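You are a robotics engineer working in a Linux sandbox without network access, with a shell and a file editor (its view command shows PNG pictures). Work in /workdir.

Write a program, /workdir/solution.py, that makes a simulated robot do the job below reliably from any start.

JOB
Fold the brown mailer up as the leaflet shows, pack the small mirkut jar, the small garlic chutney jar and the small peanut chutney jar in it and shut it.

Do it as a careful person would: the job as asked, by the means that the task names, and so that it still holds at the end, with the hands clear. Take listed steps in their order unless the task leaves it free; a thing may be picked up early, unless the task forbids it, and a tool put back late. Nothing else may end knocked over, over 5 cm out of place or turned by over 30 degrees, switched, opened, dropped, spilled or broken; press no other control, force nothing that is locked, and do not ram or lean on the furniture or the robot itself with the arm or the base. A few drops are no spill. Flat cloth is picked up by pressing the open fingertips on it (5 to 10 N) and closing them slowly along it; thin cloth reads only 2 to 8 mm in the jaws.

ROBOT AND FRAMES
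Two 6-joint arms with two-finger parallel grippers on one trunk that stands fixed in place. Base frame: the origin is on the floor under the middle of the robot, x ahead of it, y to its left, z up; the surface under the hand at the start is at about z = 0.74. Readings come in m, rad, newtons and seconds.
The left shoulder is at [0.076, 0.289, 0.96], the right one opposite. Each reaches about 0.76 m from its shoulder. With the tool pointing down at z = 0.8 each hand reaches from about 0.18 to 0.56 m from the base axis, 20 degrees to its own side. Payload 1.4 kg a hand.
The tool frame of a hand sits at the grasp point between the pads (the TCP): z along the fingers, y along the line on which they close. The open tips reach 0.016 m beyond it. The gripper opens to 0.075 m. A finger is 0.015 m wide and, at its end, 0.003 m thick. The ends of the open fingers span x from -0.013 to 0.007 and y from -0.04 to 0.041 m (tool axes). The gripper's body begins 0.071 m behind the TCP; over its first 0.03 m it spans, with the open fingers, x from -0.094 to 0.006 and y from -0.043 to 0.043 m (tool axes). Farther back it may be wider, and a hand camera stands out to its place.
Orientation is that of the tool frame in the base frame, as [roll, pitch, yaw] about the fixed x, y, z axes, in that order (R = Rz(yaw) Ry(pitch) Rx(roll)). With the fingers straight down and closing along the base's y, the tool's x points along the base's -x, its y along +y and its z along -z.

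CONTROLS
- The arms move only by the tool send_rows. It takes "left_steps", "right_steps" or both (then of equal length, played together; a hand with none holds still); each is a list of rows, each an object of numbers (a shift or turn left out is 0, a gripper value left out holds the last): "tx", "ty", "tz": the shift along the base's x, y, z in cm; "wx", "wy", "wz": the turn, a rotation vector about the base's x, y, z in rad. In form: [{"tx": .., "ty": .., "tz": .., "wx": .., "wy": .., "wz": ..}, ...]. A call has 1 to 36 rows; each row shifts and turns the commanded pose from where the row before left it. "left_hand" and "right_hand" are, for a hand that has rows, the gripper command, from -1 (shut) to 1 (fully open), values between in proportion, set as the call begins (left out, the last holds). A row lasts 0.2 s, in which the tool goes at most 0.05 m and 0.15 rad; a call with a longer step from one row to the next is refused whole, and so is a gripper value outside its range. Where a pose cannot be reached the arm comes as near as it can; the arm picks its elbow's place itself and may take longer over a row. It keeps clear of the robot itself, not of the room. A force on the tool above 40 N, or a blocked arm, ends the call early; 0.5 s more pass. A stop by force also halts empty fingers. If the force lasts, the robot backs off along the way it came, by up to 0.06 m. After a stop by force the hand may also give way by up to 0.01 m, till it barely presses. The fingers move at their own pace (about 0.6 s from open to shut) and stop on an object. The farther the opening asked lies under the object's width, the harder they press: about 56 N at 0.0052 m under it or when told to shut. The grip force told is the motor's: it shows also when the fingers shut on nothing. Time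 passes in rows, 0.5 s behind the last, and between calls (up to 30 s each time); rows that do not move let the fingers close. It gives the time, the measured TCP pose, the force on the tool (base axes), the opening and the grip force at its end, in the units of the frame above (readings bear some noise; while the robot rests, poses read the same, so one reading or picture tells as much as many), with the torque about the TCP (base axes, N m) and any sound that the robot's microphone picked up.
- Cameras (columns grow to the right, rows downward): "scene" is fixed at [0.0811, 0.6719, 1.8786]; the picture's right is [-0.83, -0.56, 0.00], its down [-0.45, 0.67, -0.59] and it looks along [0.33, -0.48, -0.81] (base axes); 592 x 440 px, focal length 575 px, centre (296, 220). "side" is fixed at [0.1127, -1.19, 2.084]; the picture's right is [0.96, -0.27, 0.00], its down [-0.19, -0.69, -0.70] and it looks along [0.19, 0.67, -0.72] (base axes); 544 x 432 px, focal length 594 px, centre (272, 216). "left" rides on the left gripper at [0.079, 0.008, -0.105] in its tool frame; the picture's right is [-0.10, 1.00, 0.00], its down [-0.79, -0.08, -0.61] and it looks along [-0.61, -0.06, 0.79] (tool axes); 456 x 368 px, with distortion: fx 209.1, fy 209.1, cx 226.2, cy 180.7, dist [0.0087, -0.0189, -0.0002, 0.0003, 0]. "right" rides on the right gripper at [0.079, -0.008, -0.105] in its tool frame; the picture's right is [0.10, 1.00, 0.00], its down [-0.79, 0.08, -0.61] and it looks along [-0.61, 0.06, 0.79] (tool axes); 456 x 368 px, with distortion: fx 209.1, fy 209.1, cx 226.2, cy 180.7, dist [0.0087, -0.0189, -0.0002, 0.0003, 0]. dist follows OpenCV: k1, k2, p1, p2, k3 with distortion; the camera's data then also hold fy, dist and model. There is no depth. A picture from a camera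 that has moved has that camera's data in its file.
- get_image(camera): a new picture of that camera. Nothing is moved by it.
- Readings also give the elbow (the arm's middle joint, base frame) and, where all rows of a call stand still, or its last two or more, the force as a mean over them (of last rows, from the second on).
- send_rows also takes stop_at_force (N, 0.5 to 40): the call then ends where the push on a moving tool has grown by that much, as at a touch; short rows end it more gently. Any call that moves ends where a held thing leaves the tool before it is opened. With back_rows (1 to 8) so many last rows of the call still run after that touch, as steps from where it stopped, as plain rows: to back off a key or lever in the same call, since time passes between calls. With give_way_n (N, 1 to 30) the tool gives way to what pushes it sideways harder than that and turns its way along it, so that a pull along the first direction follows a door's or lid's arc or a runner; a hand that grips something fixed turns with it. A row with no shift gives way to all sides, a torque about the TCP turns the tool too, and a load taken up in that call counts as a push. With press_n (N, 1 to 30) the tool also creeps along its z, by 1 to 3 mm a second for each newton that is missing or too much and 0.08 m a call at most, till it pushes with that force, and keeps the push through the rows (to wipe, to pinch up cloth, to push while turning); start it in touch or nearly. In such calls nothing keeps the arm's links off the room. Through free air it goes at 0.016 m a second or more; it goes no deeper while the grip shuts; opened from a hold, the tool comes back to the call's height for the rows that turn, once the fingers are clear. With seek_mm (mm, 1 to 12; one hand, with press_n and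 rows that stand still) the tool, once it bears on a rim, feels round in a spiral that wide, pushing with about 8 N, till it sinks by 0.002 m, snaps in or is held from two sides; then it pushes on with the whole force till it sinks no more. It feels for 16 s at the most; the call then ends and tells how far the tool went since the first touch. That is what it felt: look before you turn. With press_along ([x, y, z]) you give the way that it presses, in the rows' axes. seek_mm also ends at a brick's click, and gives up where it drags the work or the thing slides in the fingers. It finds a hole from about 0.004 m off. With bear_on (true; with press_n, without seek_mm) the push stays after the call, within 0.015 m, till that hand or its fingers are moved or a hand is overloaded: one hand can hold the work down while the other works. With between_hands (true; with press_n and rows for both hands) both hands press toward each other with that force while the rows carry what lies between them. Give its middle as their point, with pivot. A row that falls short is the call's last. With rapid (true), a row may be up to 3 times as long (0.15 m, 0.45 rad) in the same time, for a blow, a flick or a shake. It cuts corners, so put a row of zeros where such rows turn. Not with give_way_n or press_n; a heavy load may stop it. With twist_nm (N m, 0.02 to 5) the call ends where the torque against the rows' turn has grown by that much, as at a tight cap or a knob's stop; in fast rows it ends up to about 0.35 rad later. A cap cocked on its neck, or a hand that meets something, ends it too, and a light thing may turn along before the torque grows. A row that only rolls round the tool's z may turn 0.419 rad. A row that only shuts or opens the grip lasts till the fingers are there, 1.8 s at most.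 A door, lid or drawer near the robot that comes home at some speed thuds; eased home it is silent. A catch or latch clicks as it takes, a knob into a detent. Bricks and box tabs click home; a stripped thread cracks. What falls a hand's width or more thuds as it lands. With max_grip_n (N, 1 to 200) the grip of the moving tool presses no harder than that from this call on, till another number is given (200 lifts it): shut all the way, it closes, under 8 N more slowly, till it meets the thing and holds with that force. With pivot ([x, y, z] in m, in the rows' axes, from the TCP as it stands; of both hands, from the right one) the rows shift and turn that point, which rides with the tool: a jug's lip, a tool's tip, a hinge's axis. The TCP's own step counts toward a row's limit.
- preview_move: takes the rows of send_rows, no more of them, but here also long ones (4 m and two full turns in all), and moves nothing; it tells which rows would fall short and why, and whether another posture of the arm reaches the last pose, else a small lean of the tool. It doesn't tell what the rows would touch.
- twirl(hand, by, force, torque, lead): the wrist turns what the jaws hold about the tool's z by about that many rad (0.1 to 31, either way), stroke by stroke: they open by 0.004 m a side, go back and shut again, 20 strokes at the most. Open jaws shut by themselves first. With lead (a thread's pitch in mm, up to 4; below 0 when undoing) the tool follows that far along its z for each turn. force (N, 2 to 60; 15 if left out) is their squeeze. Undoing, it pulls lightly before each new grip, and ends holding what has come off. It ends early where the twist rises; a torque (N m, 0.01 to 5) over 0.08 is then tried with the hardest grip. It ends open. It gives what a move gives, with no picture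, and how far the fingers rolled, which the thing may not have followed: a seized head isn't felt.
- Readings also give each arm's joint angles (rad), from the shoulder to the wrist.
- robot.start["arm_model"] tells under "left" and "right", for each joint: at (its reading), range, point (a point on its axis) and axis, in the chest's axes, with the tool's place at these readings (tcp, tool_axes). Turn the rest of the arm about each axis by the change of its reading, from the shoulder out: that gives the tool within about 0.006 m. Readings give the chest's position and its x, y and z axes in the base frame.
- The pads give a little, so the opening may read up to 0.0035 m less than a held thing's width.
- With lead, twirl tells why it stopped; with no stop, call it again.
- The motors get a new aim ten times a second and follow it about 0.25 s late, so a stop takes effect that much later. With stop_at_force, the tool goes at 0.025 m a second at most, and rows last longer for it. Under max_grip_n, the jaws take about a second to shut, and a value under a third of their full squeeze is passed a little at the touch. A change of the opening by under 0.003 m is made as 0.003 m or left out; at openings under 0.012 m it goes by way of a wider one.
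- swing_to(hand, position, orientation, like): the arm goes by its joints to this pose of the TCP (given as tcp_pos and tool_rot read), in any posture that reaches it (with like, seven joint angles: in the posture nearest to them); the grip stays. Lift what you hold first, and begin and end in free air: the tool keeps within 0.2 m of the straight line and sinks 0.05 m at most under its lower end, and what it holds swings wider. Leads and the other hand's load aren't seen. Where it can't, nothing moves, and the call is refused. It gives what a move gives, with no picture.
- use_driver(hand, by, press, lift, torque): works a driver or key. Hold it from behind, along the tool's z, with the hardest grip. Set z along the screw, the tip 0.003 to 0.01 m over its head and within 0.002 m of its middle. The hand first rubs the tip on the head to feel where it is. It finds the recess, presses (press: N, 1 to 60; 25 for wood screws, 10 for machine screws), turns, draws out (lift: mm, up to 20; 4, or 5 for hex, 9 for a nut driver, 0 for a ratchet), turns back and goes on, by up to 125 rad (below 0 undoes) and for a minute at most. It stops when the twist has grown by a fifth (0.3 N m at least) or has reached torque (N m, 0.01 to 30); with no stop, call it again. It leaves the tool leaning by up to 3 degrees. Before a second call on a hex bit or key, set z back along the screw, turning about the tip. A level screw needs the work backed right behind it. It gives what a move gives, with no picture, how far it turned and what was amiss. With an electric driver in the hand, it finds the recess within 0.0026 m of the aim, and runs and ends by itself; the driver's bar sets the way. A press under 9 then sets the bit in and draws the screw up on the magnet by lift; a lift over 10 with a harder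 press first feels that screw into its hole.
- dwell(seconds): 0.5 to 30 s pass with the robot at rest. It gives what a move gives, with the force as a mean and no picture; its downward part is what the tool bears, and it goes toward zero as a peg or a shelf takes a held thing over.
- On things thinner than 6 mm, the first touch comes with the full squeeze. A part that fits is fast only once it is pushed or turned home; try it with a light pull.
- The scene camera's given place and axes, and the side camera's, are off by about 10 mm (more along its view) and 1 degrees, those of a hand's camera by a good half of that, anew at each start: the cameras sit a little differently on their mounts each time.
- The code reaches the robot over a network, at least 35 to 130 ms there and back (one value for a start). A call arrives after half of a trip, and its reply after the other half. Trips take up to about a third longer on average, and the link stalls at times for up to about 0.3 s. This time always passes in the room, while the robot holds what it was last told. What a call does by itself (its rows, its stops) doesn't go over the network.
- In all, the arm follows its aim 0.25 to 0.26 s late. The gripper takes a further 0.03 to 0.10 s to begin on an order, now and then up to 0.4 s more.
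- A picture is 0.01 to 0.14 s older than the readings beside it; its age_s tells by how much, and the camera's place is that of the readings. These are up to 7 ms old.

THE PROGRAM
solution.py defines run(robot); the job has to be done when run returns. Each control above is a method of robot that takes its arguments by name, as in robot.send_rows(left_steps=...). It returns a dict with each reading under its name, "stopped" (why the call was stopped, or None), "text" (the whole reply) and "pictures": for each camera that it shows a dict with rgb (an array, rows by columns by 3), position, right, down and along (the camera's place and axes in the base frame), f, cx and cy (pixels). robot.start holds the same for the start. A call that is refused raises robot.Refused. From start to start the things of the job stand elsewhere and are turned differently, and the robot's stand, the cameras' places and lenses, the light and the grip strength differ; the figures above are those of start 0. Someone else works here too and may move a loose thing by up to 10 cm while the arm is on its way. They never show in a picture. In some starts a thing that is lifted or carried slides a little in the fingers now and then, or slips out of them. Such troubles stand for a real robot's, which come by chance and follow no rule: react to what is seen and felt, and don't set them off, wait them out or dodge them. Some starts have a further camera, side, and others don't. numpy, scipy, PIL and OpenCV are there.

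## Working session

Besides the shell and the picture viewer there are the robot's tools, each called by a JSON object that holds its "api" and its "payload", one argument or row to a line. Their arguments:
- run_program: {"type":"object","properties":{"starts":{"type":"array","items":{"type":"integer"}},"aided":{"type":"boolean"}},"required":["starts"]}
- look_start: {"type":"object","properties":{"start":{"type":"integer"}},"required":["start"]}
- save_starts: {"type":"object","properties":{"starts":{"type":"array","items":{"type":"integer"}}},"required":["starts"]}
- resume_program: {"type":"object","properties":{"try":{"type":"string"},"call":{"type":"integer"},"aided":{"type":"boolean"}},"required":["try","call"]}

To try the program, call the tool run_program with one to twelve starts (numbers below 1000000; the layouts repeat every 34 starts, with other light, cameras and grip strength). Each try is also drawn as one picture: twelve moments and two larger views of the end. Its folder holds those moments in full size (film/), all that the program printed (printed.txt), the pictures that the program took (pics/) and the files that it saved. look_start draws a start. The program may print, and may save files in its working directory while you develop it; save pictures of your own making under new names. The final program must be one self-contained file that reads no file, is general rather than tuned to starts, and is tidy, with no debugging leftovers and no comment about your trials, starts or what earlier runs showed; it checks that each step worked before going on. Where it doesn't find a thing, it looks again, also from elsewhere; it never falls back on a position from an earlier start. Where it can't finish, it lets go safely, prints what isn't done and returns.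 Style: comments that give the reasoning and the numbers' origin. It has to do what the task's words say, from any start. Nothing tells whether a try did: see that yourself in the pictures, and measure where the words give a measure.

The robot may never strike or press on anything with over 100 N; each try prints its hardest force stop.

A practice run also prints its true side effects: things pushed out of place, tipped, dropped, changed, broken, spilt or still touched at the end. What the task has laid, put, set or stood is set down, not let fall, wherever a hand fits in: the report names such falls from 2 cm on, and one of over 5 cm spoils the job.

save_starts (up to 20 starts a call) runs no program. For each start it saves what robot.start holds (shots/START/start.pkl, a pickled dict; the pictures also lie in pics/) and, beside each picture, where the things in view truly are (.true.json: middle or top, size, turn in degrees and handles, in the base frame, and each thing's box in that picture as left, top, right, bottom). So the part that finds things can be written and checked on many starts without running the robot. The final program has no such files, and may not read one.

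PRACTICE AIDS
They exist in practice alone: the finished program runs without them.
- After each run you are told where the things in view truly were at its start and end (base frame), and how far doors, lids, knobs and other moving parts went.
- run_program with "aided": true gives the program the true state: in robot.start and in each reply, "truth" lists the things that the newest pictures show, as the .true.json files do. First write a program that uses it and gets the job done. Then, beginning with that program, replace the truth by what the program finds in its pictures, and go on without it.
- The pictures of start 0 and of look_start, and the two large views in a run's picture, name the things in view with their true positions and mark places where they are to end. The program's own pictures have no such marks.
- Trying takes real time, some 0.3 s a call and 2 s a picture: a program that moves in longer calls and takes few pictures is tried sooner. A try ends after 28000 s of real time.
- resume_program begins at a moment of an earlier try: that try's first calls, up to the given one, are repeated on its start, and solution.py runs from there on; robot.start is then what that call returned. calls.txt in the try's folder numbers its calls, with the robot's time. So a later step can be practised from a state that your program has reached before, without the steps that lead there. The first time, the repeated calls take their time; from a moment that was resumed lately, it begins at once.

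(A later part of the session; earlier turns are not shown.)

{"api": "run_program", "payload": {
  "starts": [13,32],
  "aided": true
}}

```text
start 13: the program ran to its end; ended at 76 s after 49 calls; force stops 0; side effects: none; picture: runs/069_start13/film.png
truly, at the start (base frame, m): brown mailer middle [0.353, 0.22, 0.741], turned -26.0 degrees; small mirkut jar middle [0.263, -0.163, 0.766], turned -83.0 degrees; brown mailer inside top [0.354, 0.223, 0.743], turned -26.0 degrees; small garlic chutney jar middle [0.343, -0.182, 0.766], turned -83.0 degrees; small peanut chutney jar middle [0.423, -0.2, 0.766], turned -83.0 degrees; rice tin middle [0.315, -0.585, 0.762], turned -90.0 degrees; top lunch tin middle [0.455, -0.585, 0.762], turned -90.0 degrees; brown mailer front wall middle [0.313, 0.14, 0.741], turned to 0.0 degrees (shut 90.0, open 0.0); brown mailer left front ear middle [0.206, 0.194, 0.741], turned to -0.0 degrees (shut 90.0, open 0.0); brown mailer right front ear middle [0.421, 0.087, 0.741], turned to -0.0 degrees (shut 90.0, open 0.0); brown mailer left outer wall middle [0.234, 0.279, 0.741], turned to -0.0 degrees (shut 90.0, open 0.0); brown mailer left wall top middle [0.201, 0.295, 0.741], turned to -0.0 degrees (shut 90.0, open 0.0); brown mailer right outer wall middle [0.471, 0.161, 0.741], turned to -0.0 degrees (shut 90.0, open 0.0); brown mailer back wall middle [0.393, 0.301, 0.741], turned to -0.0 degrees (shut 90.0, open 0.0); brown mailer left inner wall middle [0.169, 0.311, 0.741], turned to -0.0 degrees (shut 90.0, open 0.0); brown mailer left back ear middle [0.284, 0.353, 0.741], turned to 0.0 degrees (shut 90.0, open 0.0)
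truly, at the end (base frame, m): brown mailer middle [0.401, 0.156, 0.742], turned -32.0 degrees; small mirkut jar middle [0.263, -0.163, 0.766], turned -83.0 degrees; brown mailer inside top [0.403, 0.16, 0.743], turned -32.0 degrees; small garlic chutney jar middle [0.343, -0.182, 0.766], turned -83.0 degrees; small peanut chutney jar middle [0.423, -0.2, 0.766], turned -83.0 degrees; brown mailer right front ear middle [0.457, 0.018, 0.742], turned to 0.0 degrees (shut 90.0, open 0.0); brown mailer left front ear middle [0.253, 0.144, 0.742], turned to 0.0 degrees (shut 90.0, open 0.0); brown mailer left outer wall middle [0.289, 0.226, 0.742], turned to 0.0 degrees (shut 90.0, open 0.0); brown mailer right outer wall middle [0.514, 0.087, 0.742], turned to 0.0 degrees (shut 90.0, open 0.0); brown mailer left wall top middle [0.257, 0.245, 0.742], turned to -0.0 degrees (shut 90.0, open 0.0); brown mailer right wall top middle [0.545, 0.068, 0.742], turned to -0.0 degrees (shut 90.0, open 0.0); brown mailer left inner wall middle [0.227, 0.264, 0.742], turned to 0.0 degrees (shut 90.0, open 0.0); brown mailer front wall middle [0.354, 0.08, 0.741], turned to 0.0 degrees (shut 90.0, open 0.0); brown mailer right inner wall middle [0.576, 0.049, 0.742], turned to 0.0 degrees (shut 90.0, open 0.0); brown mailer left back ear middle [0.346, 0.295, 0.742], turned to 0.0 degrees (shut 90.0, open 0.0); brown mailer right back ear middle [0.55, 0.169, 0.742], turned to 0.0 degrees (shut 90.0, open 0.0)
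truly, parts that move: brown mailer front wall turns from 90 (shut) to 0 (open) degrees: 0 at the start, 0 to 0 on the way, 0 at the end; brown mailer left front ear turns from 90 (shut) to 0 (open) degrees: -0 at the start, -0 to -0 on the way, 0 at the end; brown mailer right front ear turns from 90 (shut) to 0 (open) degrees: -0 at the start, -0 to -0 on the way, 0 at the end; brown mailer left outer wall turns from 90 (shut) to 0 (open) degrees: -0 at the start, -0 to -0 on the way, 0 at the end; brown mailer left wall top turns from 90 (shut) to 0 (open) degrees: -0 at the start, -0 to -0 on the way, -0 at the end; brown mailer right outer wall turns from 90 (shut) to 0 (open) degrees: -0 at the start, -0 to -0 on the way, 0 at the end; brown mailer back wall turns from 90 (shut) to 0 (open) degrees: -0 at the start, -0 to -0 on the way, -0 at the end; brown mailer left inner wall turns from 90 (shut) to 0 (open) degrees: -0 at the start, -0 to -0 on the way, 0 at the end
left 6 [-0.5  0.2  0.9 -5.5 -1.1  5.2] [-25.3  15.3   6.2] [ 0.3 -0.4  0.4]
right 6 [-0.   1.1  0.8 -2.2 -1.3 -0.5] [-7.7 10.7  4.2] [-0.1 -1.  -0. ]
[64] slide: (353,220,0) y64 t0 
    l tip[-12.6  -0.5   8. ] lag[-11.9 -18.7  -5. ][-3.  2. -2.] E[ -3.4  -6.7 -15.9] g74.2
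[65] slide: (364,193,0) y64 t0 
    l tip[-14.3 -14.    6. ] lag[-2.6 -2.8 -3. ][-0. -0. -2.] E[ -2.4  -5.5 -12.4] g74.5
[66] slide: (376,181,0) y62 t0 
    l tip[-22.1 -21.2   6. ] lag[-0.   0.1 -3. ][ 0. -0. -2.] E[ -1.8  -5.7 -11.7] g74.9
[67] slide: (392,167,0) y60 t0 
    l tip[-27.1 -28.7   6.2] lag[ 0.4  7.  -3.2][ 2. -0. -2.] E[ -1.4  -3.9 -10.2] g74.9
[68] slide: (401,157,0) y58 t0 
    l tip[-29.5 -37.    5.7] lag[-1.2  6.1 -2.7][ 2. -0. -1.] E[ -1.6  -3.5 -10.1] g74.9
[69] slid: (401,157,0) y58 t0 
    l tip[-30.3 -38.3   6. ] lag[-0.5  7.4 -3. ][ 2. -0. -1.] E[ -1.5  -3.3 -10. ] g74.9
[0.4 0.2] 57.99999999999999

start 32: the program ran to its end; ended at 89 s after 66 calls; force stops 0; side effects: gift tray was pushed out of place; picture: runs/069_start32/film.png
truly, at the start (base frame, m): brown mailer middle [0.41, 0.222, 0.741], turned -115.0 degrees; small mirkut jar middle [0.397, -0.243, 0.766], turned 5.0 degrees; brown mailer inside top [0.413, 0.22, 0.743], turned -115.0 degrees; small garlic chutney jar middle [0.417, -0.163, 0.766], turned 5.0 degrees; small peanut chutney jar middle [0.438, -0.084, 0.766], turned 5.0 degrees; brown mailer right outer wall middle [0.353, 0.103, 0.741], turned to -0.0 degrees (shut 90.0, open 0.0); brown mailer right front ear middle [0.278, 0.152, 0.741], turned to -0.0 degrees (shut 90.0, open 0.0); brown mailer front wall middle [0.329, 0.261, 0.741], turned to 0.0 degrees (shut 90.0, open 0.0); brown mailer right wall top middle [0.337, 0.07, 0.741], turned to 0.0 degrees (shut 90.0, open 0.0); jar tray middle [0.417, -0.163, 0.747], turned 75.0 degrees; brown mailer right back ear middle [0.438, 0.076, 0.741], turned to 0.0 degrees (shut 90.0, open 0.0); brown mailer right inner wall middle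 [0.321, 0.037, 0.741], turned to 0.0 degrees (shut 90.0, open 0.0); brown mailer back wall middle [0.491, 0.183, 0.741], turned to -0.0 degrees (shut 90.0, open 0.0); brown mailer left front ear middle [0.381, 0.369, 0.741], turned to -0.0 degrees (shut 90.0, open 0.0); brown mailer left outer wall middle [0.466, 0.341, 0.741], turned to -0.0 degrees (shut 90.0, open 0.0); brown mailer right lid wing middle [0.523, 0.044, 0.741], turned to 0.0 degrees (shut 90.0, open 0.0)
truly, at the end (base frame, m): brown mailer middle [0.422, 0.162, 0.741], turned -107.0 degrees; small mirkut jar middle [0.441, -0.286, 0.766], turned 6.0 degrees; brown mailer inside top [0.426, 0.161, 0.743], turned -107.0 degrees; small garlic chutney jar middle [0.474, -0.232, 0.766], turned -6.0 degrees; small peanut chutney jar middle [0.478, -0.126, 0.766], turned 7.0 degrees; brown mailer left front ear middle [0.374, 0.303, 0.742], turned to 0.3 degrees (shut 90.0, open 0.0); brown mailer right front ear middle [0.302, 0.074, 0.742], turned to 0.0 degrees (shut 90.0, open 0.0); brown mailer right outer wall middle [0.383, 0.036, 0.742], turned to 0.0 degrees (shut 90.0, open 0.0); brown mailer left outer wall middle [0.462, 0.288, 0.742], turned to 0.0 degrees (shut 90.0, open 0.0); brown mailer right wall top middle [0.372, 0.001, 0.742], turned to -0.0 degrees (shut 90.0, open 0.0); brown mailer left wall top middle [0.473, 0.323, 0.742], turned to 0.0 degrees (shut 90.0, open 0.0); brown mailer right inner wall middle [0.361, -0.034, 0.742], turned to 0.0 degrees (shut 90.0, open 0.0); brown mailer left inner wall middle [0.484, 0.358, 0.742], turned to 0.0 degrees (shut 90.0, open 0.0); brown mailer front wall middle [0.337, 0.189, 0.742], turned to 0.0 degrees (shut 90.0, open 0.0);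 brown mailer right back ear middle [0.471, 0.021, 0.742], turned to 0.1 degrees (shut 90.0, open 0.0); brown mailer left back ear middle [0.543, 0.25, 0.742], turned to 0.0 degrees (shut 90.0, open 0.0)
truly, parts that move: brown mailer right outer wall turns from 90 (shut) to 0 (open) degrees: -0 at the start, -0 to -0 on the way, 0 at the end; brown mailer right front ear turns from 90 (shut) to 0 (open) degrees: -0 at the start, -0 to -0 on the way, 0 at the end; brown mailer front wall turns from 90 (shut) to 0 (open) degrees: 0 at the start, 0 to 0.1 on the way, 0 at the end; brown mailer right wall top turns from 90 (shut) to 0 (open) degrees: 0 at the start, 0 to 0 on the way, -0 at the end; brown mailer right back ear turns from 90 (shut) to 0 (open) degrees: 0 at the start, 0 to 0.1 on the way, 0.1 at the end; brown mailer right inner wall turns from 90 (shut) to 0 (open) degrees: 0 at the start, 0 to 0 on the way, 0 at the end; brown mailer back wall turns from 90 (shut) to 0 (open) degrees: -0 at the start, -0 to -0 on the way, -0 at the end; brown mailer left front ear turns from 90 (shut) to 0 (open) degrees: -0 at the start, -0 to 0.3 on the way, 0.3 at the end
left 0 [0. 0. 0. 0. 0. 0.] [0. 0. 0.] [0. 0. 0.]
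right 6 [ 0.7  1.9  0.1  0.5  0.7 -4.7] [2.  3.  5.2] [-0.1 -1.4  0.5]
[ 0.4 -0.2] -103.31793136312794
[63] slide: (410,222,0) y-25 t0 
    r tip[ 168.2 -353.6    6.2] lag[25.4 -3.7 -2.2][ 0. -3. -1.] E[  7.6  -2.1 -17.4] g65.3
[64] slide: (410,222,0) y-25 t0 
    r tip[ 181.3 -358.7    8.5] lag[36.5 -9.8 -4.5][-2. -7. -1.] E[ 14.3  -5.4 -18. ] g65.1
[65] slide: (410,222,0) y-25 t0 
    r tip[ 241.1 -381.9    5.6] lag[ 0.8  2.4 -1.6][ 1.  0. -2.] E[  9.5  -2.3 -15.9] g66.2
[66] slide: (410,222,0) y-25 t0 
    r tip[ 268.2 -390.7    5.8] lag[-2.2 -0.  -1.8][-0.  1. -2.] E[  9.   -2.5 -15.5] g65.4
[67] slid: (410,222,0) y-25 t0 
    r tip[ 268.6 -390.7    5.9] lag[-2.5 -0.1 -1.9][-0.  1. -3.] E[  9.   -2.5 -15.5] g65.4
tray moved [ 47.9 -50.5] 185.55558385255324 {'jar tray': ([0.46, -0.207, 0.747], 77.0)}
[80] slide: (410,221,1) y-25 t0 
    l tip[-18.2  -2.6   2.1] lag[ 20.6 -18.7   0.9][-3. -4. -1.] E[  6.1  -7.7 -12.2] g74.7
[81] slide: (416,193,0) y-23 t0 
    l tip[ -8.5 -19.2   2.7] lag[ 7.9 -1.3  0.3][-0. -1. -0.] E[  5.3  -4.8 -11.3] g75.0
[82] slide: (421,174,0) y-20 t0 
    l tip[  3.  -33.2   3.8] lag[-2.8  5.5 -0.8][1. 1. 0.] E[ 3.  -2.6 -9.6] g75.0
[83] slide: (422,162,0) y-17 t0 
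    l tip[  8.5 -44.4   3.6] lag[-2.2  4.  -0.6][1. 1. 0.] E[ 2.6 -2.4 -9.7] g75.0
[84] slid: (422,162,0) y-17 t0 
    l tip[  8.4 -44.1   3.5] lag[-2.1  3.7 -0.5][1. 0. 0.] E[ 2.6 -2.4 -9.6] g75.0
[0.4 0.2] -16.000000000000007
```

```bash
cd /workdir; head -12 runs/069_start32/printed.txt | cut -c1-160; python3 tools/sheet.py 069_start32 scene,side,left,right all 4 450
```

```text
left 0 [0. 0. 0. 0. 0. 0.] [0. 0. 0.] [0. 0. 0.]
right 6 [ 0.7  1.9  0.1  0.5  0.7 -4.7] [2.  3.  5.2] [-0.1 -1.4  0.5]
[ 0.4 -0.2] -103.31793136312794
[63] slide: (410,222,0) y-25 t0 
    r tip[ 168.2 -353.6    6.2] lag[25.4 -3.7 -2.2][ 0. -3. -1.] E[  7.6  -2.1 -17.4] g65.3
[64] slide: (410,222,0) y-25 t0 
    r tip[ 181.3 -358.7    8.5] lag[36.5 -9.8 -4.5][-2. -7. -1.] E[ 14.3  -5.4 -18. ] g65.1
[65] slide: (410,222,0) y-25 t0 
    r tip[ 241.1 -381.9    5.6] lag[ 0.8  2.4 -1.6][ 1.  0. -2.] E[  9.5  -2.3 -15.9] g66.2
[66] slide: (410,222,0) y-25 t0 
    r tip[ 268.2 -390.7    5.8] lag[-2.2 -0.  -1.8][-0.  1. -2.] E[  9.   -2.5 -15.5] g65.4
[67] slid: (410,222,0) y-25 t0 
```

```bash
cd /workdir; ls runs/069_start32/pics | grep png | tr '\n' ' '; python3 - <<'E'
import cv2,glob,numpy as np
F=[f for f in sorted(glob.glob('/workdir/runs/069_start32/pics/*.png')) if 'left' in f or 'scene' in f][:10]
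ims=[cv2.resize(cv2.imread(f),(380,300)) for f in F]; ims+=[ims[0]*0]*(10-len(ims))
cv2.imwrite('/workdir/v/s.png',np.vstack([np.hstack(ims[:5]),np.hstack(ims[5:])]))
E
```

```text
000_left.png 000_right.png 000_scene.png 000_side.png 002_scene.png 003_side.png 004_scene.png 005_side.png 007_left.png 010_left.png 012_left.png 015_left.png 017_left.png 020_left.png 024_right.png 026_right.png 029_right.png 031_right.png 034_right.png 036_right.png 055_scene.png 056_side.png 057_left.png 058_right.png 076_scene.png 077_side.png 078_left.png 079_right.png 
```

View /workdir/v/s.png

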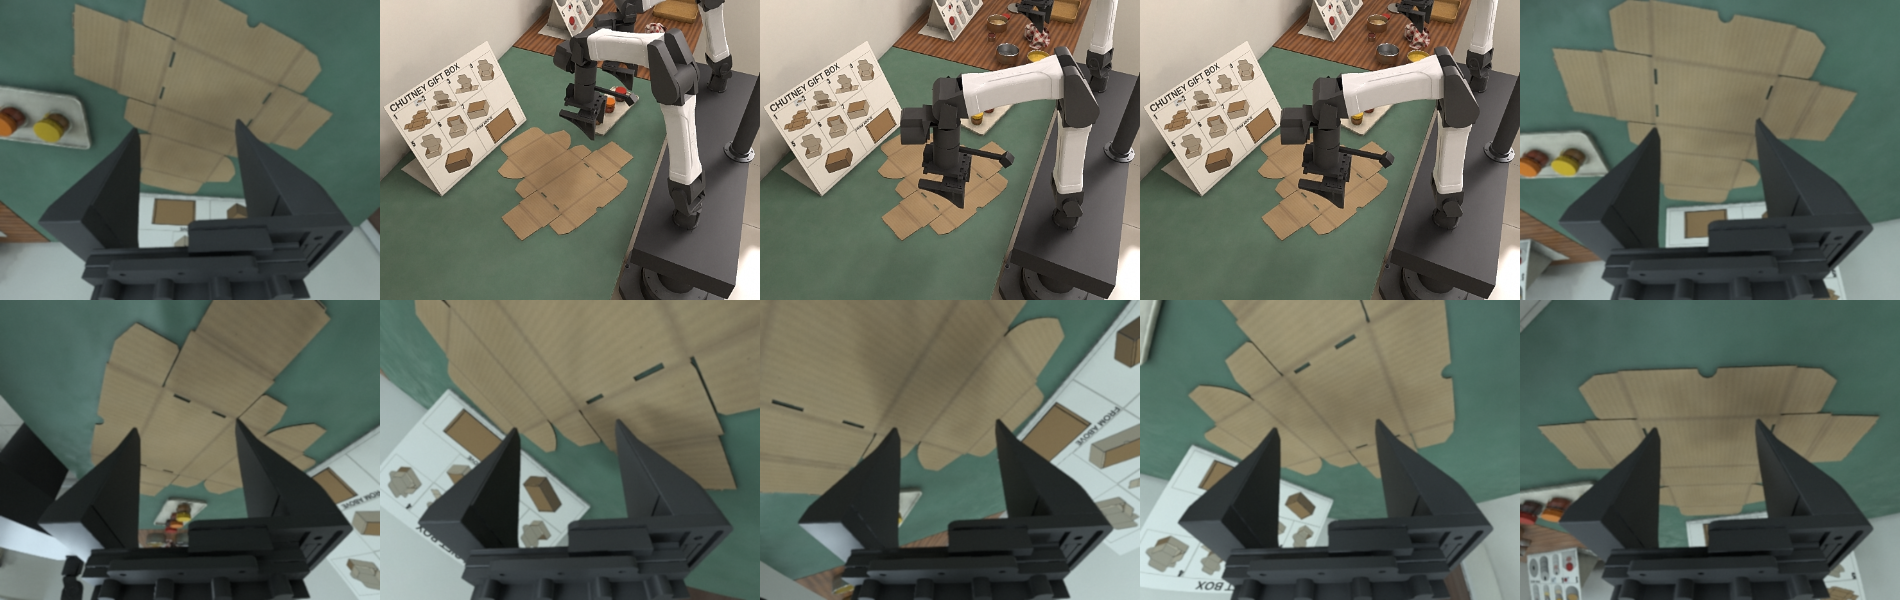

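```bash
cd /workdir; ls; wc -l src/*.py tools/*.py; cat src/a_base.py src/b_mailer.py
```

```text
__pycache__
cache
pics
runs
shots
solution.py
src
start0
tools
v
  101 src/a_base.py
   77 src/b_mailer.py
  175 src/c_view.py
  323 src/d_arm.py
  108 src/e_setup.py
  387 src/f_fold.py
   24 tools/calfit.py
   36 tools/calfit2.py
  162 tools/dbg.py
   70 tools/dev.py
   25 tools/dry.py
   50 tools/fingerfit.py
   45 tools/kin.py
    9 tools/lib.py
   51 tools/model.py
   57 tools/off.py
   54 tools/pnp.py
   23 tools/sheet.py
   29 tools/tmpl.py
   16 tools/touch.py
 1822 total
"""Fold a flat roll-end mailer, pack three jars in it and shut it.

Lengths are in metres unless a name or comment says mm; angles that describe the
mailer or the lean of a hand are in degrees. Poses are 4 x 4 matrices.
"""
import re

import cv2
import numpy as np
from scipy.optimize import least_squares
from scipy.spatial.transform import Rotation

X, Y, Z = np.eye(3)
TABLE = 0.74      # height of the work surface
ROW = 0.2         # seconds that a row of send_rows lasts
MAX_GAP = 0.075   # the gripper's full opening
TIP = 0.016       # the fingertips reach this far beyond the TCP


class Unfinished(Exception):
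    """A step could not be done; the text says which."""


# ---------------------------------------------------------------- geometry

def unit(v):
    v = np.asarray(v, float)
    return v / np.linalg.norm(v, axis=-1, keepdims=True)


def exp(w):
    """Rotation matrix of a rotation vector."""
    return cv2.Rodrigues(np.asarray(w, float))[0]


def log(R):
    """Rotation vector of a rotation matrix."""
    return Rotation.from_matrix(R[:3, :3]).as_rotvec()


def turn(axis, degrees):
    return exp(np.asarray(axis, float) * np.radians(degrees))


def pose(R=np.eye(3), p=(0, 0, 0)):
    T = np.eye(4)
    T[:3, :3], T[:3, 3] = R, p
    return T


def inverse(T):
    return pose(T[:3, :3].T, -T[:3, :3].T @ T[:3, 3])


def apply(T, points):
    return np.asarray(points, float) @ T[:3, :3].T + T[:3, 3]


def about(point, R):
    """The motion that turns by R about a point."""
    return pose(R, point - R @ point)


def nudged(T, x):
    """T shifted by x[:3] and turned in place by x[3:]."""
    return pose(exp(x[3:6]) @ T[:3, :3], T[:3, 3] + x[:3])


def offset(A, B):
    """The six numbers by which B has to be nudged to become A."""
    return np.r_[A[:3, 3] - B[:3, 3], log(A[:3, :3] @ B[:3, :3].T)]


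def on_table(x, y, yaw):
    return pose(turn(Z, yaw), (x, y, TABLE))


def yaw_of(T):
    return np.degrees(np.arctan2(T[1, 0], T[0, 0]))


def mm(*v):
    return np.array(v, float) / 1000


def cs(degrees):
    return np.cos(np.radians(degrees)), np.sin(np.radians(degrees))


def raised(T, height):
    return pose(p=mm(0, 0, height)) @ T


def ramp(v, low, high):
    return np.clip((v - low) / (high - low), 0, 1)


def jacobian(f, x, r):
    return np.column_stack([(f(x + 1e-5 * e) - r) / 1e-5 for e in np.eye(len(x))])


# ---------------------------------------------------------------- the mailer
# The mailer's frame has its origin under the middle of the bottom panel, x toward the
# lid, y to the left. All figures are the die-cut's dimensions in mm, as it lies flat.

CARD = 0.003  # thickness


class Panel:
    def __init__(self, parent, crease, outward, outline):
        self.parent = parent
        self.crease = mm(*crease, 1.5)       # creases run in the card's middle plane
        self.outward = np.asarray(outward, float)
        self.axis = np.cross(outward, Z)     # a positive angle folds the panel up
        self.outline = np.array([mm(x, y, 1.5) for x, y in outline])


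def cut_panels():
    def whole(half):
        return half + [(x, -y) for x, y in half[::-1]]

    panels = {
        'bottom': Panel(None, (0, 0), X, whole([(-56.5, 98.2), (56.5, 98.2)])),
        'front': Panel('bottom', (-56.5, 0), -X,
                       whole([(-113, 4), (-116, 8), (-123.5, 11.5), (-123.5, 95), (-56.5, 95)])),
        'back': Panel('bottom', (56.5, 0), X, whole([(56.5, 95), (123.5, 95)])),
        'lid': Panel('back', (123.5, 0), X, whole([(123.5, 87.7), (234, 87.7)])),
        'tuck': Panel('lid', (234, 0), X, whole([(234, 83), (276, 83), (285, 80), (292.5, 73.5), (296, 63)])),
    }
    ear = [(60.5, 95), (60.5, 144), (64, 147.5), (106, 147.5), (119.8, 123), (121.7, 95)]
    wing = [(127, 87.7), (131, 104), (140, 119), (155, 133), (174, 145.5), (208, 145.5), (228, 87.7)]
    for side, s in (('left', 1), ('right', -1)):
        for name, parent, crease, outline in (
                ('front ear', 'front', 95, [(-x, y) for x, y in ear]),
                ('back ear', 'back', 95, ear),
                ('outer', 'bottom', 98.2, [(-58, 98.2), (-58, 165.5), (58, 165.5), (58, 98.2)]),
                ('rim', side + ' outer', 165.3, [(-54, 165.3), (-54, 172), (54, 172), (54, 165.3)]),
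                ('inner', side + ' rim', 172, [(-54, 172), (-51, 237), (51, 237), (54, 172)]),
                ('wing', 'lid', 87.7, wing)):
            panels[f'{side} {name}'] = Panel(parent, (0, s * crease), s * Y, [(x, s * y) for x, y in outline])
    return panels


PANELS = cut_panels()


def fold(angles):
    """For each panel, the motion from its flat place to its folded one."""
    frames = {'bottom': np.eye(4)}
    for name, panel in PANELS.items():
        if panel.parent:
            frames[name] = frames[panel.parent] @ about(panel.crease, turn(panel.axis, angles.get(name, 0)))
    return frames


def cut_edges(step=5):
    """Points along the flat blank's outer edge, their outward normals and their panels."""
    polygons = {name: (p.outline[:, :2] * 1000).astype('f') for name, p in PANELS.items()}
    points, normals, owners = [], [], []
    for name, polygon in polygons.items():
        sense = np.sign(cv2.contourArea(polygon, True))
        for a, b in zip(polygon, np.roll(polygon, -1, 0)):
            normal = sense * unit([b[1] - a[1], a[0] - b[0]])
            n = max(1, int(np.linalg.norm(b - a) / step))
            for t in (np.arange(n) + 0.5) / n:
                p = a + t * (b - a)
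                # Slits narrower than 6 mm show no clean table colour.
                if all(cv2.pointPolygonTest(other, tuple(map(float, p + normal * d)), False) < 0
                       for other in polygons.values() for d in (1, 6)):
                    points.append(mm(*p, 1.5))
                    normals.append([*normal, 0])
                    owners.append(name)
    return np.array(points), np.array(normals), np.array(owners)


EDGE_POINTS, EDGE_NORMALS, EDGE_OWNERS = cut_edges()
```

```bash
cd /workdir; cat src/c_view.py
```

```text
# ---------------------------------------------------------------- pictures

def sample(image, uv):
    """Bilinear samples of an image; NaN outside it."""
    grid = uv.reshape(-1, uv.shape[-2], 2).astype('f')
    values = cv2.remap(image, grid[..., 0], grid[..., 1], cv2.INTER_LINEAR,
                       borderMode=cv2.BORDER_CONSTANT, borderValue=(np.nan,) * 3)
    return values.reshape(uv.shape[:-1] + image.shape[2:])


def given_pose(picture):
    axes = np.column_stack([picture['right'], picture['down'], picture['along']])
    return pose(Rotation.from_matrix(axes).as_matrix(), picture['position'])


def peak(response, positions, width):
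    """Strength and sub-sample position of each row's highest peak."""
    top = response.max(1)
    near = np.abs(np.arange(response.shape[1]) - response.argmax(1)[:, None]) < width
    weight = np.maximum(response - 0.5 * top[:, None], 0) * near
    return top, (weight * positions).sum(1) / (weight.sum(1) + 1e-9)


class View:
    """A picture with the best known pose of its camera."""

    def __init__(self, picture, T):
        self.picture, self.T = picture, T
        self.rgb = cv2.GaussianBlur(picture['rgb'].astype('f'), (0, 0), 0.7)
        red, green, _ = cv2.split(self.rgb)
        # Red less green over brightness hardly depends on the light: about +0.1 on the
        # card, -0.1 on the table and 0 on the robot, the tray and the walls.
        self.warmth = (red - green) / (self.rgb.sum(-1) + 15)

    def project(self, points, T=None):
        cam = self.picture
        v = apply(inverse(self.T if T is None else T), points)
        depth = np.maximum(v[..., 2], 1e-4)
        a, b = v[..., 0] / depth, v[..., 1] / depth
        if 'dist' in cam:
            k1, k2, p1, p2, k3 = cam['dist']
            r = np.minimum(a * a + b * b, 2.5)  # the lens model holds inside the picture only
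            g = 1 + r * (k1 + r * (k2 + r * k3))
            a, b = a * g + 2 * p1 * a * b + p2 * (r + 2 * a * a), b * g + p1 * (r + 2 * b * b) + 2 * p2 * a * b
        uv = np.stack([cam['cx'] + cam['f'] * a, cam['cy'] + cam.get('fy', cam['f']) * b], -1)
        return np.clip(uv, -5000, 5000)

    def rays(self, uv):
        cam = self.picture
        K = np.array([[cam['f'], 0, cam['cx']], [0, cam.get('fy', cam['f']), cam['cy']], [0, 0, 1]], float)
        flat = cv2.undistortPoints(np.array(uv, float).reshape(-1, 1, 2), K,
                                   np.array(cam.get('dist', [0] * 5), float))[:, 0]
        return unit(np.c_[flat, np.ones(len(flat))]) @ self.T[:3, :3].T

    def on_level(self, uv, z):
        """Where the rays through these pixels meet the level z."""
        rays = self.rays(uv)
        return self.T[:3, 3] + rays * ((z - self.T[2, 3]) / rays[:, 2])[:, None]

    def across(self, points, tangents, outward, T=None):
        """Pixels of edge points, and unit pixel normals that point to the outward side."""
        uv = self.project(points, T)
        t = self.project(points + 1e-4 * tangents, T) - uv
        n = np.c_[t[:, 1], -t[:, 0]] / (np.linalg.norm(t, axis=1)[:, None] + 1e-12)
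        return uv, n * np.sign(((self.project(points + 1e-4 * outward, T) - uv) * n).sum(1))[:, None]


def search_blank(view, yaws=range(-180, 180, 4)):
    """Pose of the flat blank in one picture and the share of it that matched.

    The picture is drawn as a map of the table, and the die-cut is slid over that map:
    it should cover card, with table all round it.
    """
    cell, half = 0.005, 66  # 0.33 m either way holds the blank and its margin
    xs, ys = np.arange(-0.1, 1.1, cell), np.arange(-0.6, 0.85, cell)
    ground = np.stack(np.broadcast_arrays(xs[None], ys[:, None], TABLE), -1)
    warmth = np.nan_to_num(sample(view.warmth, view.project(ground)))
    card = (ramp(warmth, 0.03, 0.06) * ramp(warmth, 0.20, 0.16)).astype('f')  # redder is wood
    table = ramp(warmth, -0.015, -0.045).astype('f')
    best = (-np.inf, None)
    for yaw in yaws:
        inside = np.zeros((2 * half + 1,) * 2, 'f')
        for panel in PANELS.values():
            corners = (panel.outline @ turn(Z, yaw).T)[:, :2] / cell + half
            cv2.fillPoly(inside, [np.round(corners * 16).astype('i')], 1, shift=4)
        margin = cv2.dilate(inside, np.ones((9, 9))) - inside
        score = (cv2.filter2D(card, -1, inside - 1.5 * margin, borderType=cv2.BORDER_CONSTANT)
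                 + cv2.filter2D(table, -1, margin - 1.5 * inside, borderType=cv2.BORDER_CONSTANT))
        score /= inside.sum() + margin.sum()
        j, i = np.unravel_index(score.argmax(), score.shape)
        if score[j, i] > best[0]:
            best = (score[j, i], on_table(xs[i], ys[j], yaw))
    return best[1], best[0]


def sight_blank(view, box, T, reaches=(12, 8, 5, 3, 3)):
    """Camera pose from the flat blank's outline, beginning at T.

    Returns the pose and the square root of its information matrix, or None if too
    little of the outline fits. reaches: how many pixels each round searches.
    """
    points, normals = apply(box, EDGE_POINTS), EDGE_NORMALS @ box[:3, :3].T
    # A near edge ends at the card's underside, a far edge at its upper side.
    points[:, 2] -= CARD / 2 * np.sign(((T[:3, 3] - points) * normals).sum(1))
    first, slack = T, np.diag(1 / np.r_[[0.02] * 3, [0.06] * 3] ** 2)
    for reach in reaches:
        uv, n = view.across(points, np.cross(Z, normals), normals, T)
        s = np.arange(-reach - 3, reach + 3.1, 0.5)
        v = sample(view.warmth, uv[:, None] + s[:, None] * n[:, None])
        step = np.where((v[:, :-12] > 0.04) & (v[:, 12:] < -0.02), v[:, 4:-8] - v[:, 8:-4], 0)
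        strength, shift = peak(np.nan_to_num(step), s[6:-6], 5)
        ok = strength > 0.025
        if ok.sum() < 70:
            return None
        found = uv + shift[:, None] * n
        for _ in range(4):
            def misses(x):
                return ((view.project(points[ok], nudged(T, x)) - found[ok]) * n[ok]).sum(1)
            r = misses(np.zeros(6))
            J, w = jacobian(misses, np.zeros(6), r), 1 / (1 + (5 * r / reach) ** 2)
            information = J.T @ (J * w[:, None]) + slack
            T = nudged(T, -np.linalg.solve(information, J.T @ (w * r) + slack @ offset(T, first)))
    if np.mean(np.abs(r) < 1) < 0.75:
        return None
    # Edges are good to about 0.6 px; the joints' play adds some 0.3 mm and 2 mrad.
    spread = 0.36 * np.linalg.inv(information) + np.diag(np.r_[[3e-4] * 3, [2e-3] * 3] ** 2)
    return T, np.linalg.cholesky(np.linalg.inv(spread)).T


def finger_outline():
    """Points, tangents and outward directions of the open fingers' outline (tool frame),
    as the hand's camera sees it: up the pad's slanted edge, over the tip, down the back."""
    corners = np.array([mm(-38.1, 0, -30), mm(-5.9, 0, 16), mm(7.3, 0, 16),
                        mm(7.3, 2.7, 16), mm(7.3, 7.4, -11), mm(7.3, 16.9, -34)]) + MAX_GAP / 2 * Y
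    rows = []
    for s in (1, -1):
        c = corners * [1, s, 1]
        for a, b, n, out in zip(c, c[1:], (12, 3, 2, 8, 12), (-s * Y, -s * Y, Z, s * Y, s * Y)):
            rows += [(a + t * (b - a), unit(b - a), out) for t in np.linspace(0, 1, n + 2)[1:-1]]
    return [np.array(column) for column in zip(*rows)]


def sight_fingers(pictures, mount):
    """The camera's pose on the tool, from the dark open fingers in its own pictures.

    The mean of several pictures blurs all but the fingers. mount is the given pose,
    which is good to about 5 mm and half a degree.
    """
    view = View(pictures[0], mount)
    points, tangents, outward = finger_outline()
    mean = np.mean([p['rgb'] for p in pictures], 0).astype('f')
    light = np.log(cv2.GaussianBlur(mean, (0, 0), 0.6).max(-1) + 10)
    soft = cv2.GaussianBlur(light, (0, 0), 1.0)
    shifts = np.stack(np.meshgrid(*[np.arange(-27, 28, 1.5)] * 2), -1).reshape(-1, 1, 2)
    best = (-np.inf, None)
    for closer in np.arange(-0.015, 0.016, 0.003):
        uv, n = view.across(points, tangents, outward, mount @ pose(p=closer * Z))
        contrast = sample(soft, shifts + uv + 2.5 * n) - sample(soft, shifts + uv - 2.5 * n)
        score = np.nansum(np.clip(contrast, -0.3, 0.4), 1)
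        if score.max() > best[0]:
            sideways = -shifts[score.argmax(), 0] * (0.125 - closer) / view.picture['f']  # fingers at 0.125 m
            best = (score.max(), np.r_[mount[:3, :3] @ np.r_[sideways, closer], 0, 0, 0])
    x = best[1]
    for reach in (5, 3, 2):
        uv, n = view.across(points, tangents, outward, nudged(mount, x))
        s = np.arange(-reach - 1, reach + 1.1, 0.25)
        v = np.exp(sample(light, uv[:, None] + s[:, None] * n[:, None]))
        strength, shift = peak(np.nan_to_num((v[:, 8:] - v[:, :-8]) / v.mean(1)[:, None]), s[4:-4], 6)
        found, ok = uv + shift[:, None] * n, strength > 0.15
        x = least_squares(lambda x: np.r_[((view.project(points, nudged(mount, x)) - found) * n).sum(1) * ok / 0.4,
                                          x / np.r_[[0.005] * 3, [0.008] * 3]],
                          x, loss='soft_l1', x_scale=1e-3).x
    return nudged(mount, x)
```

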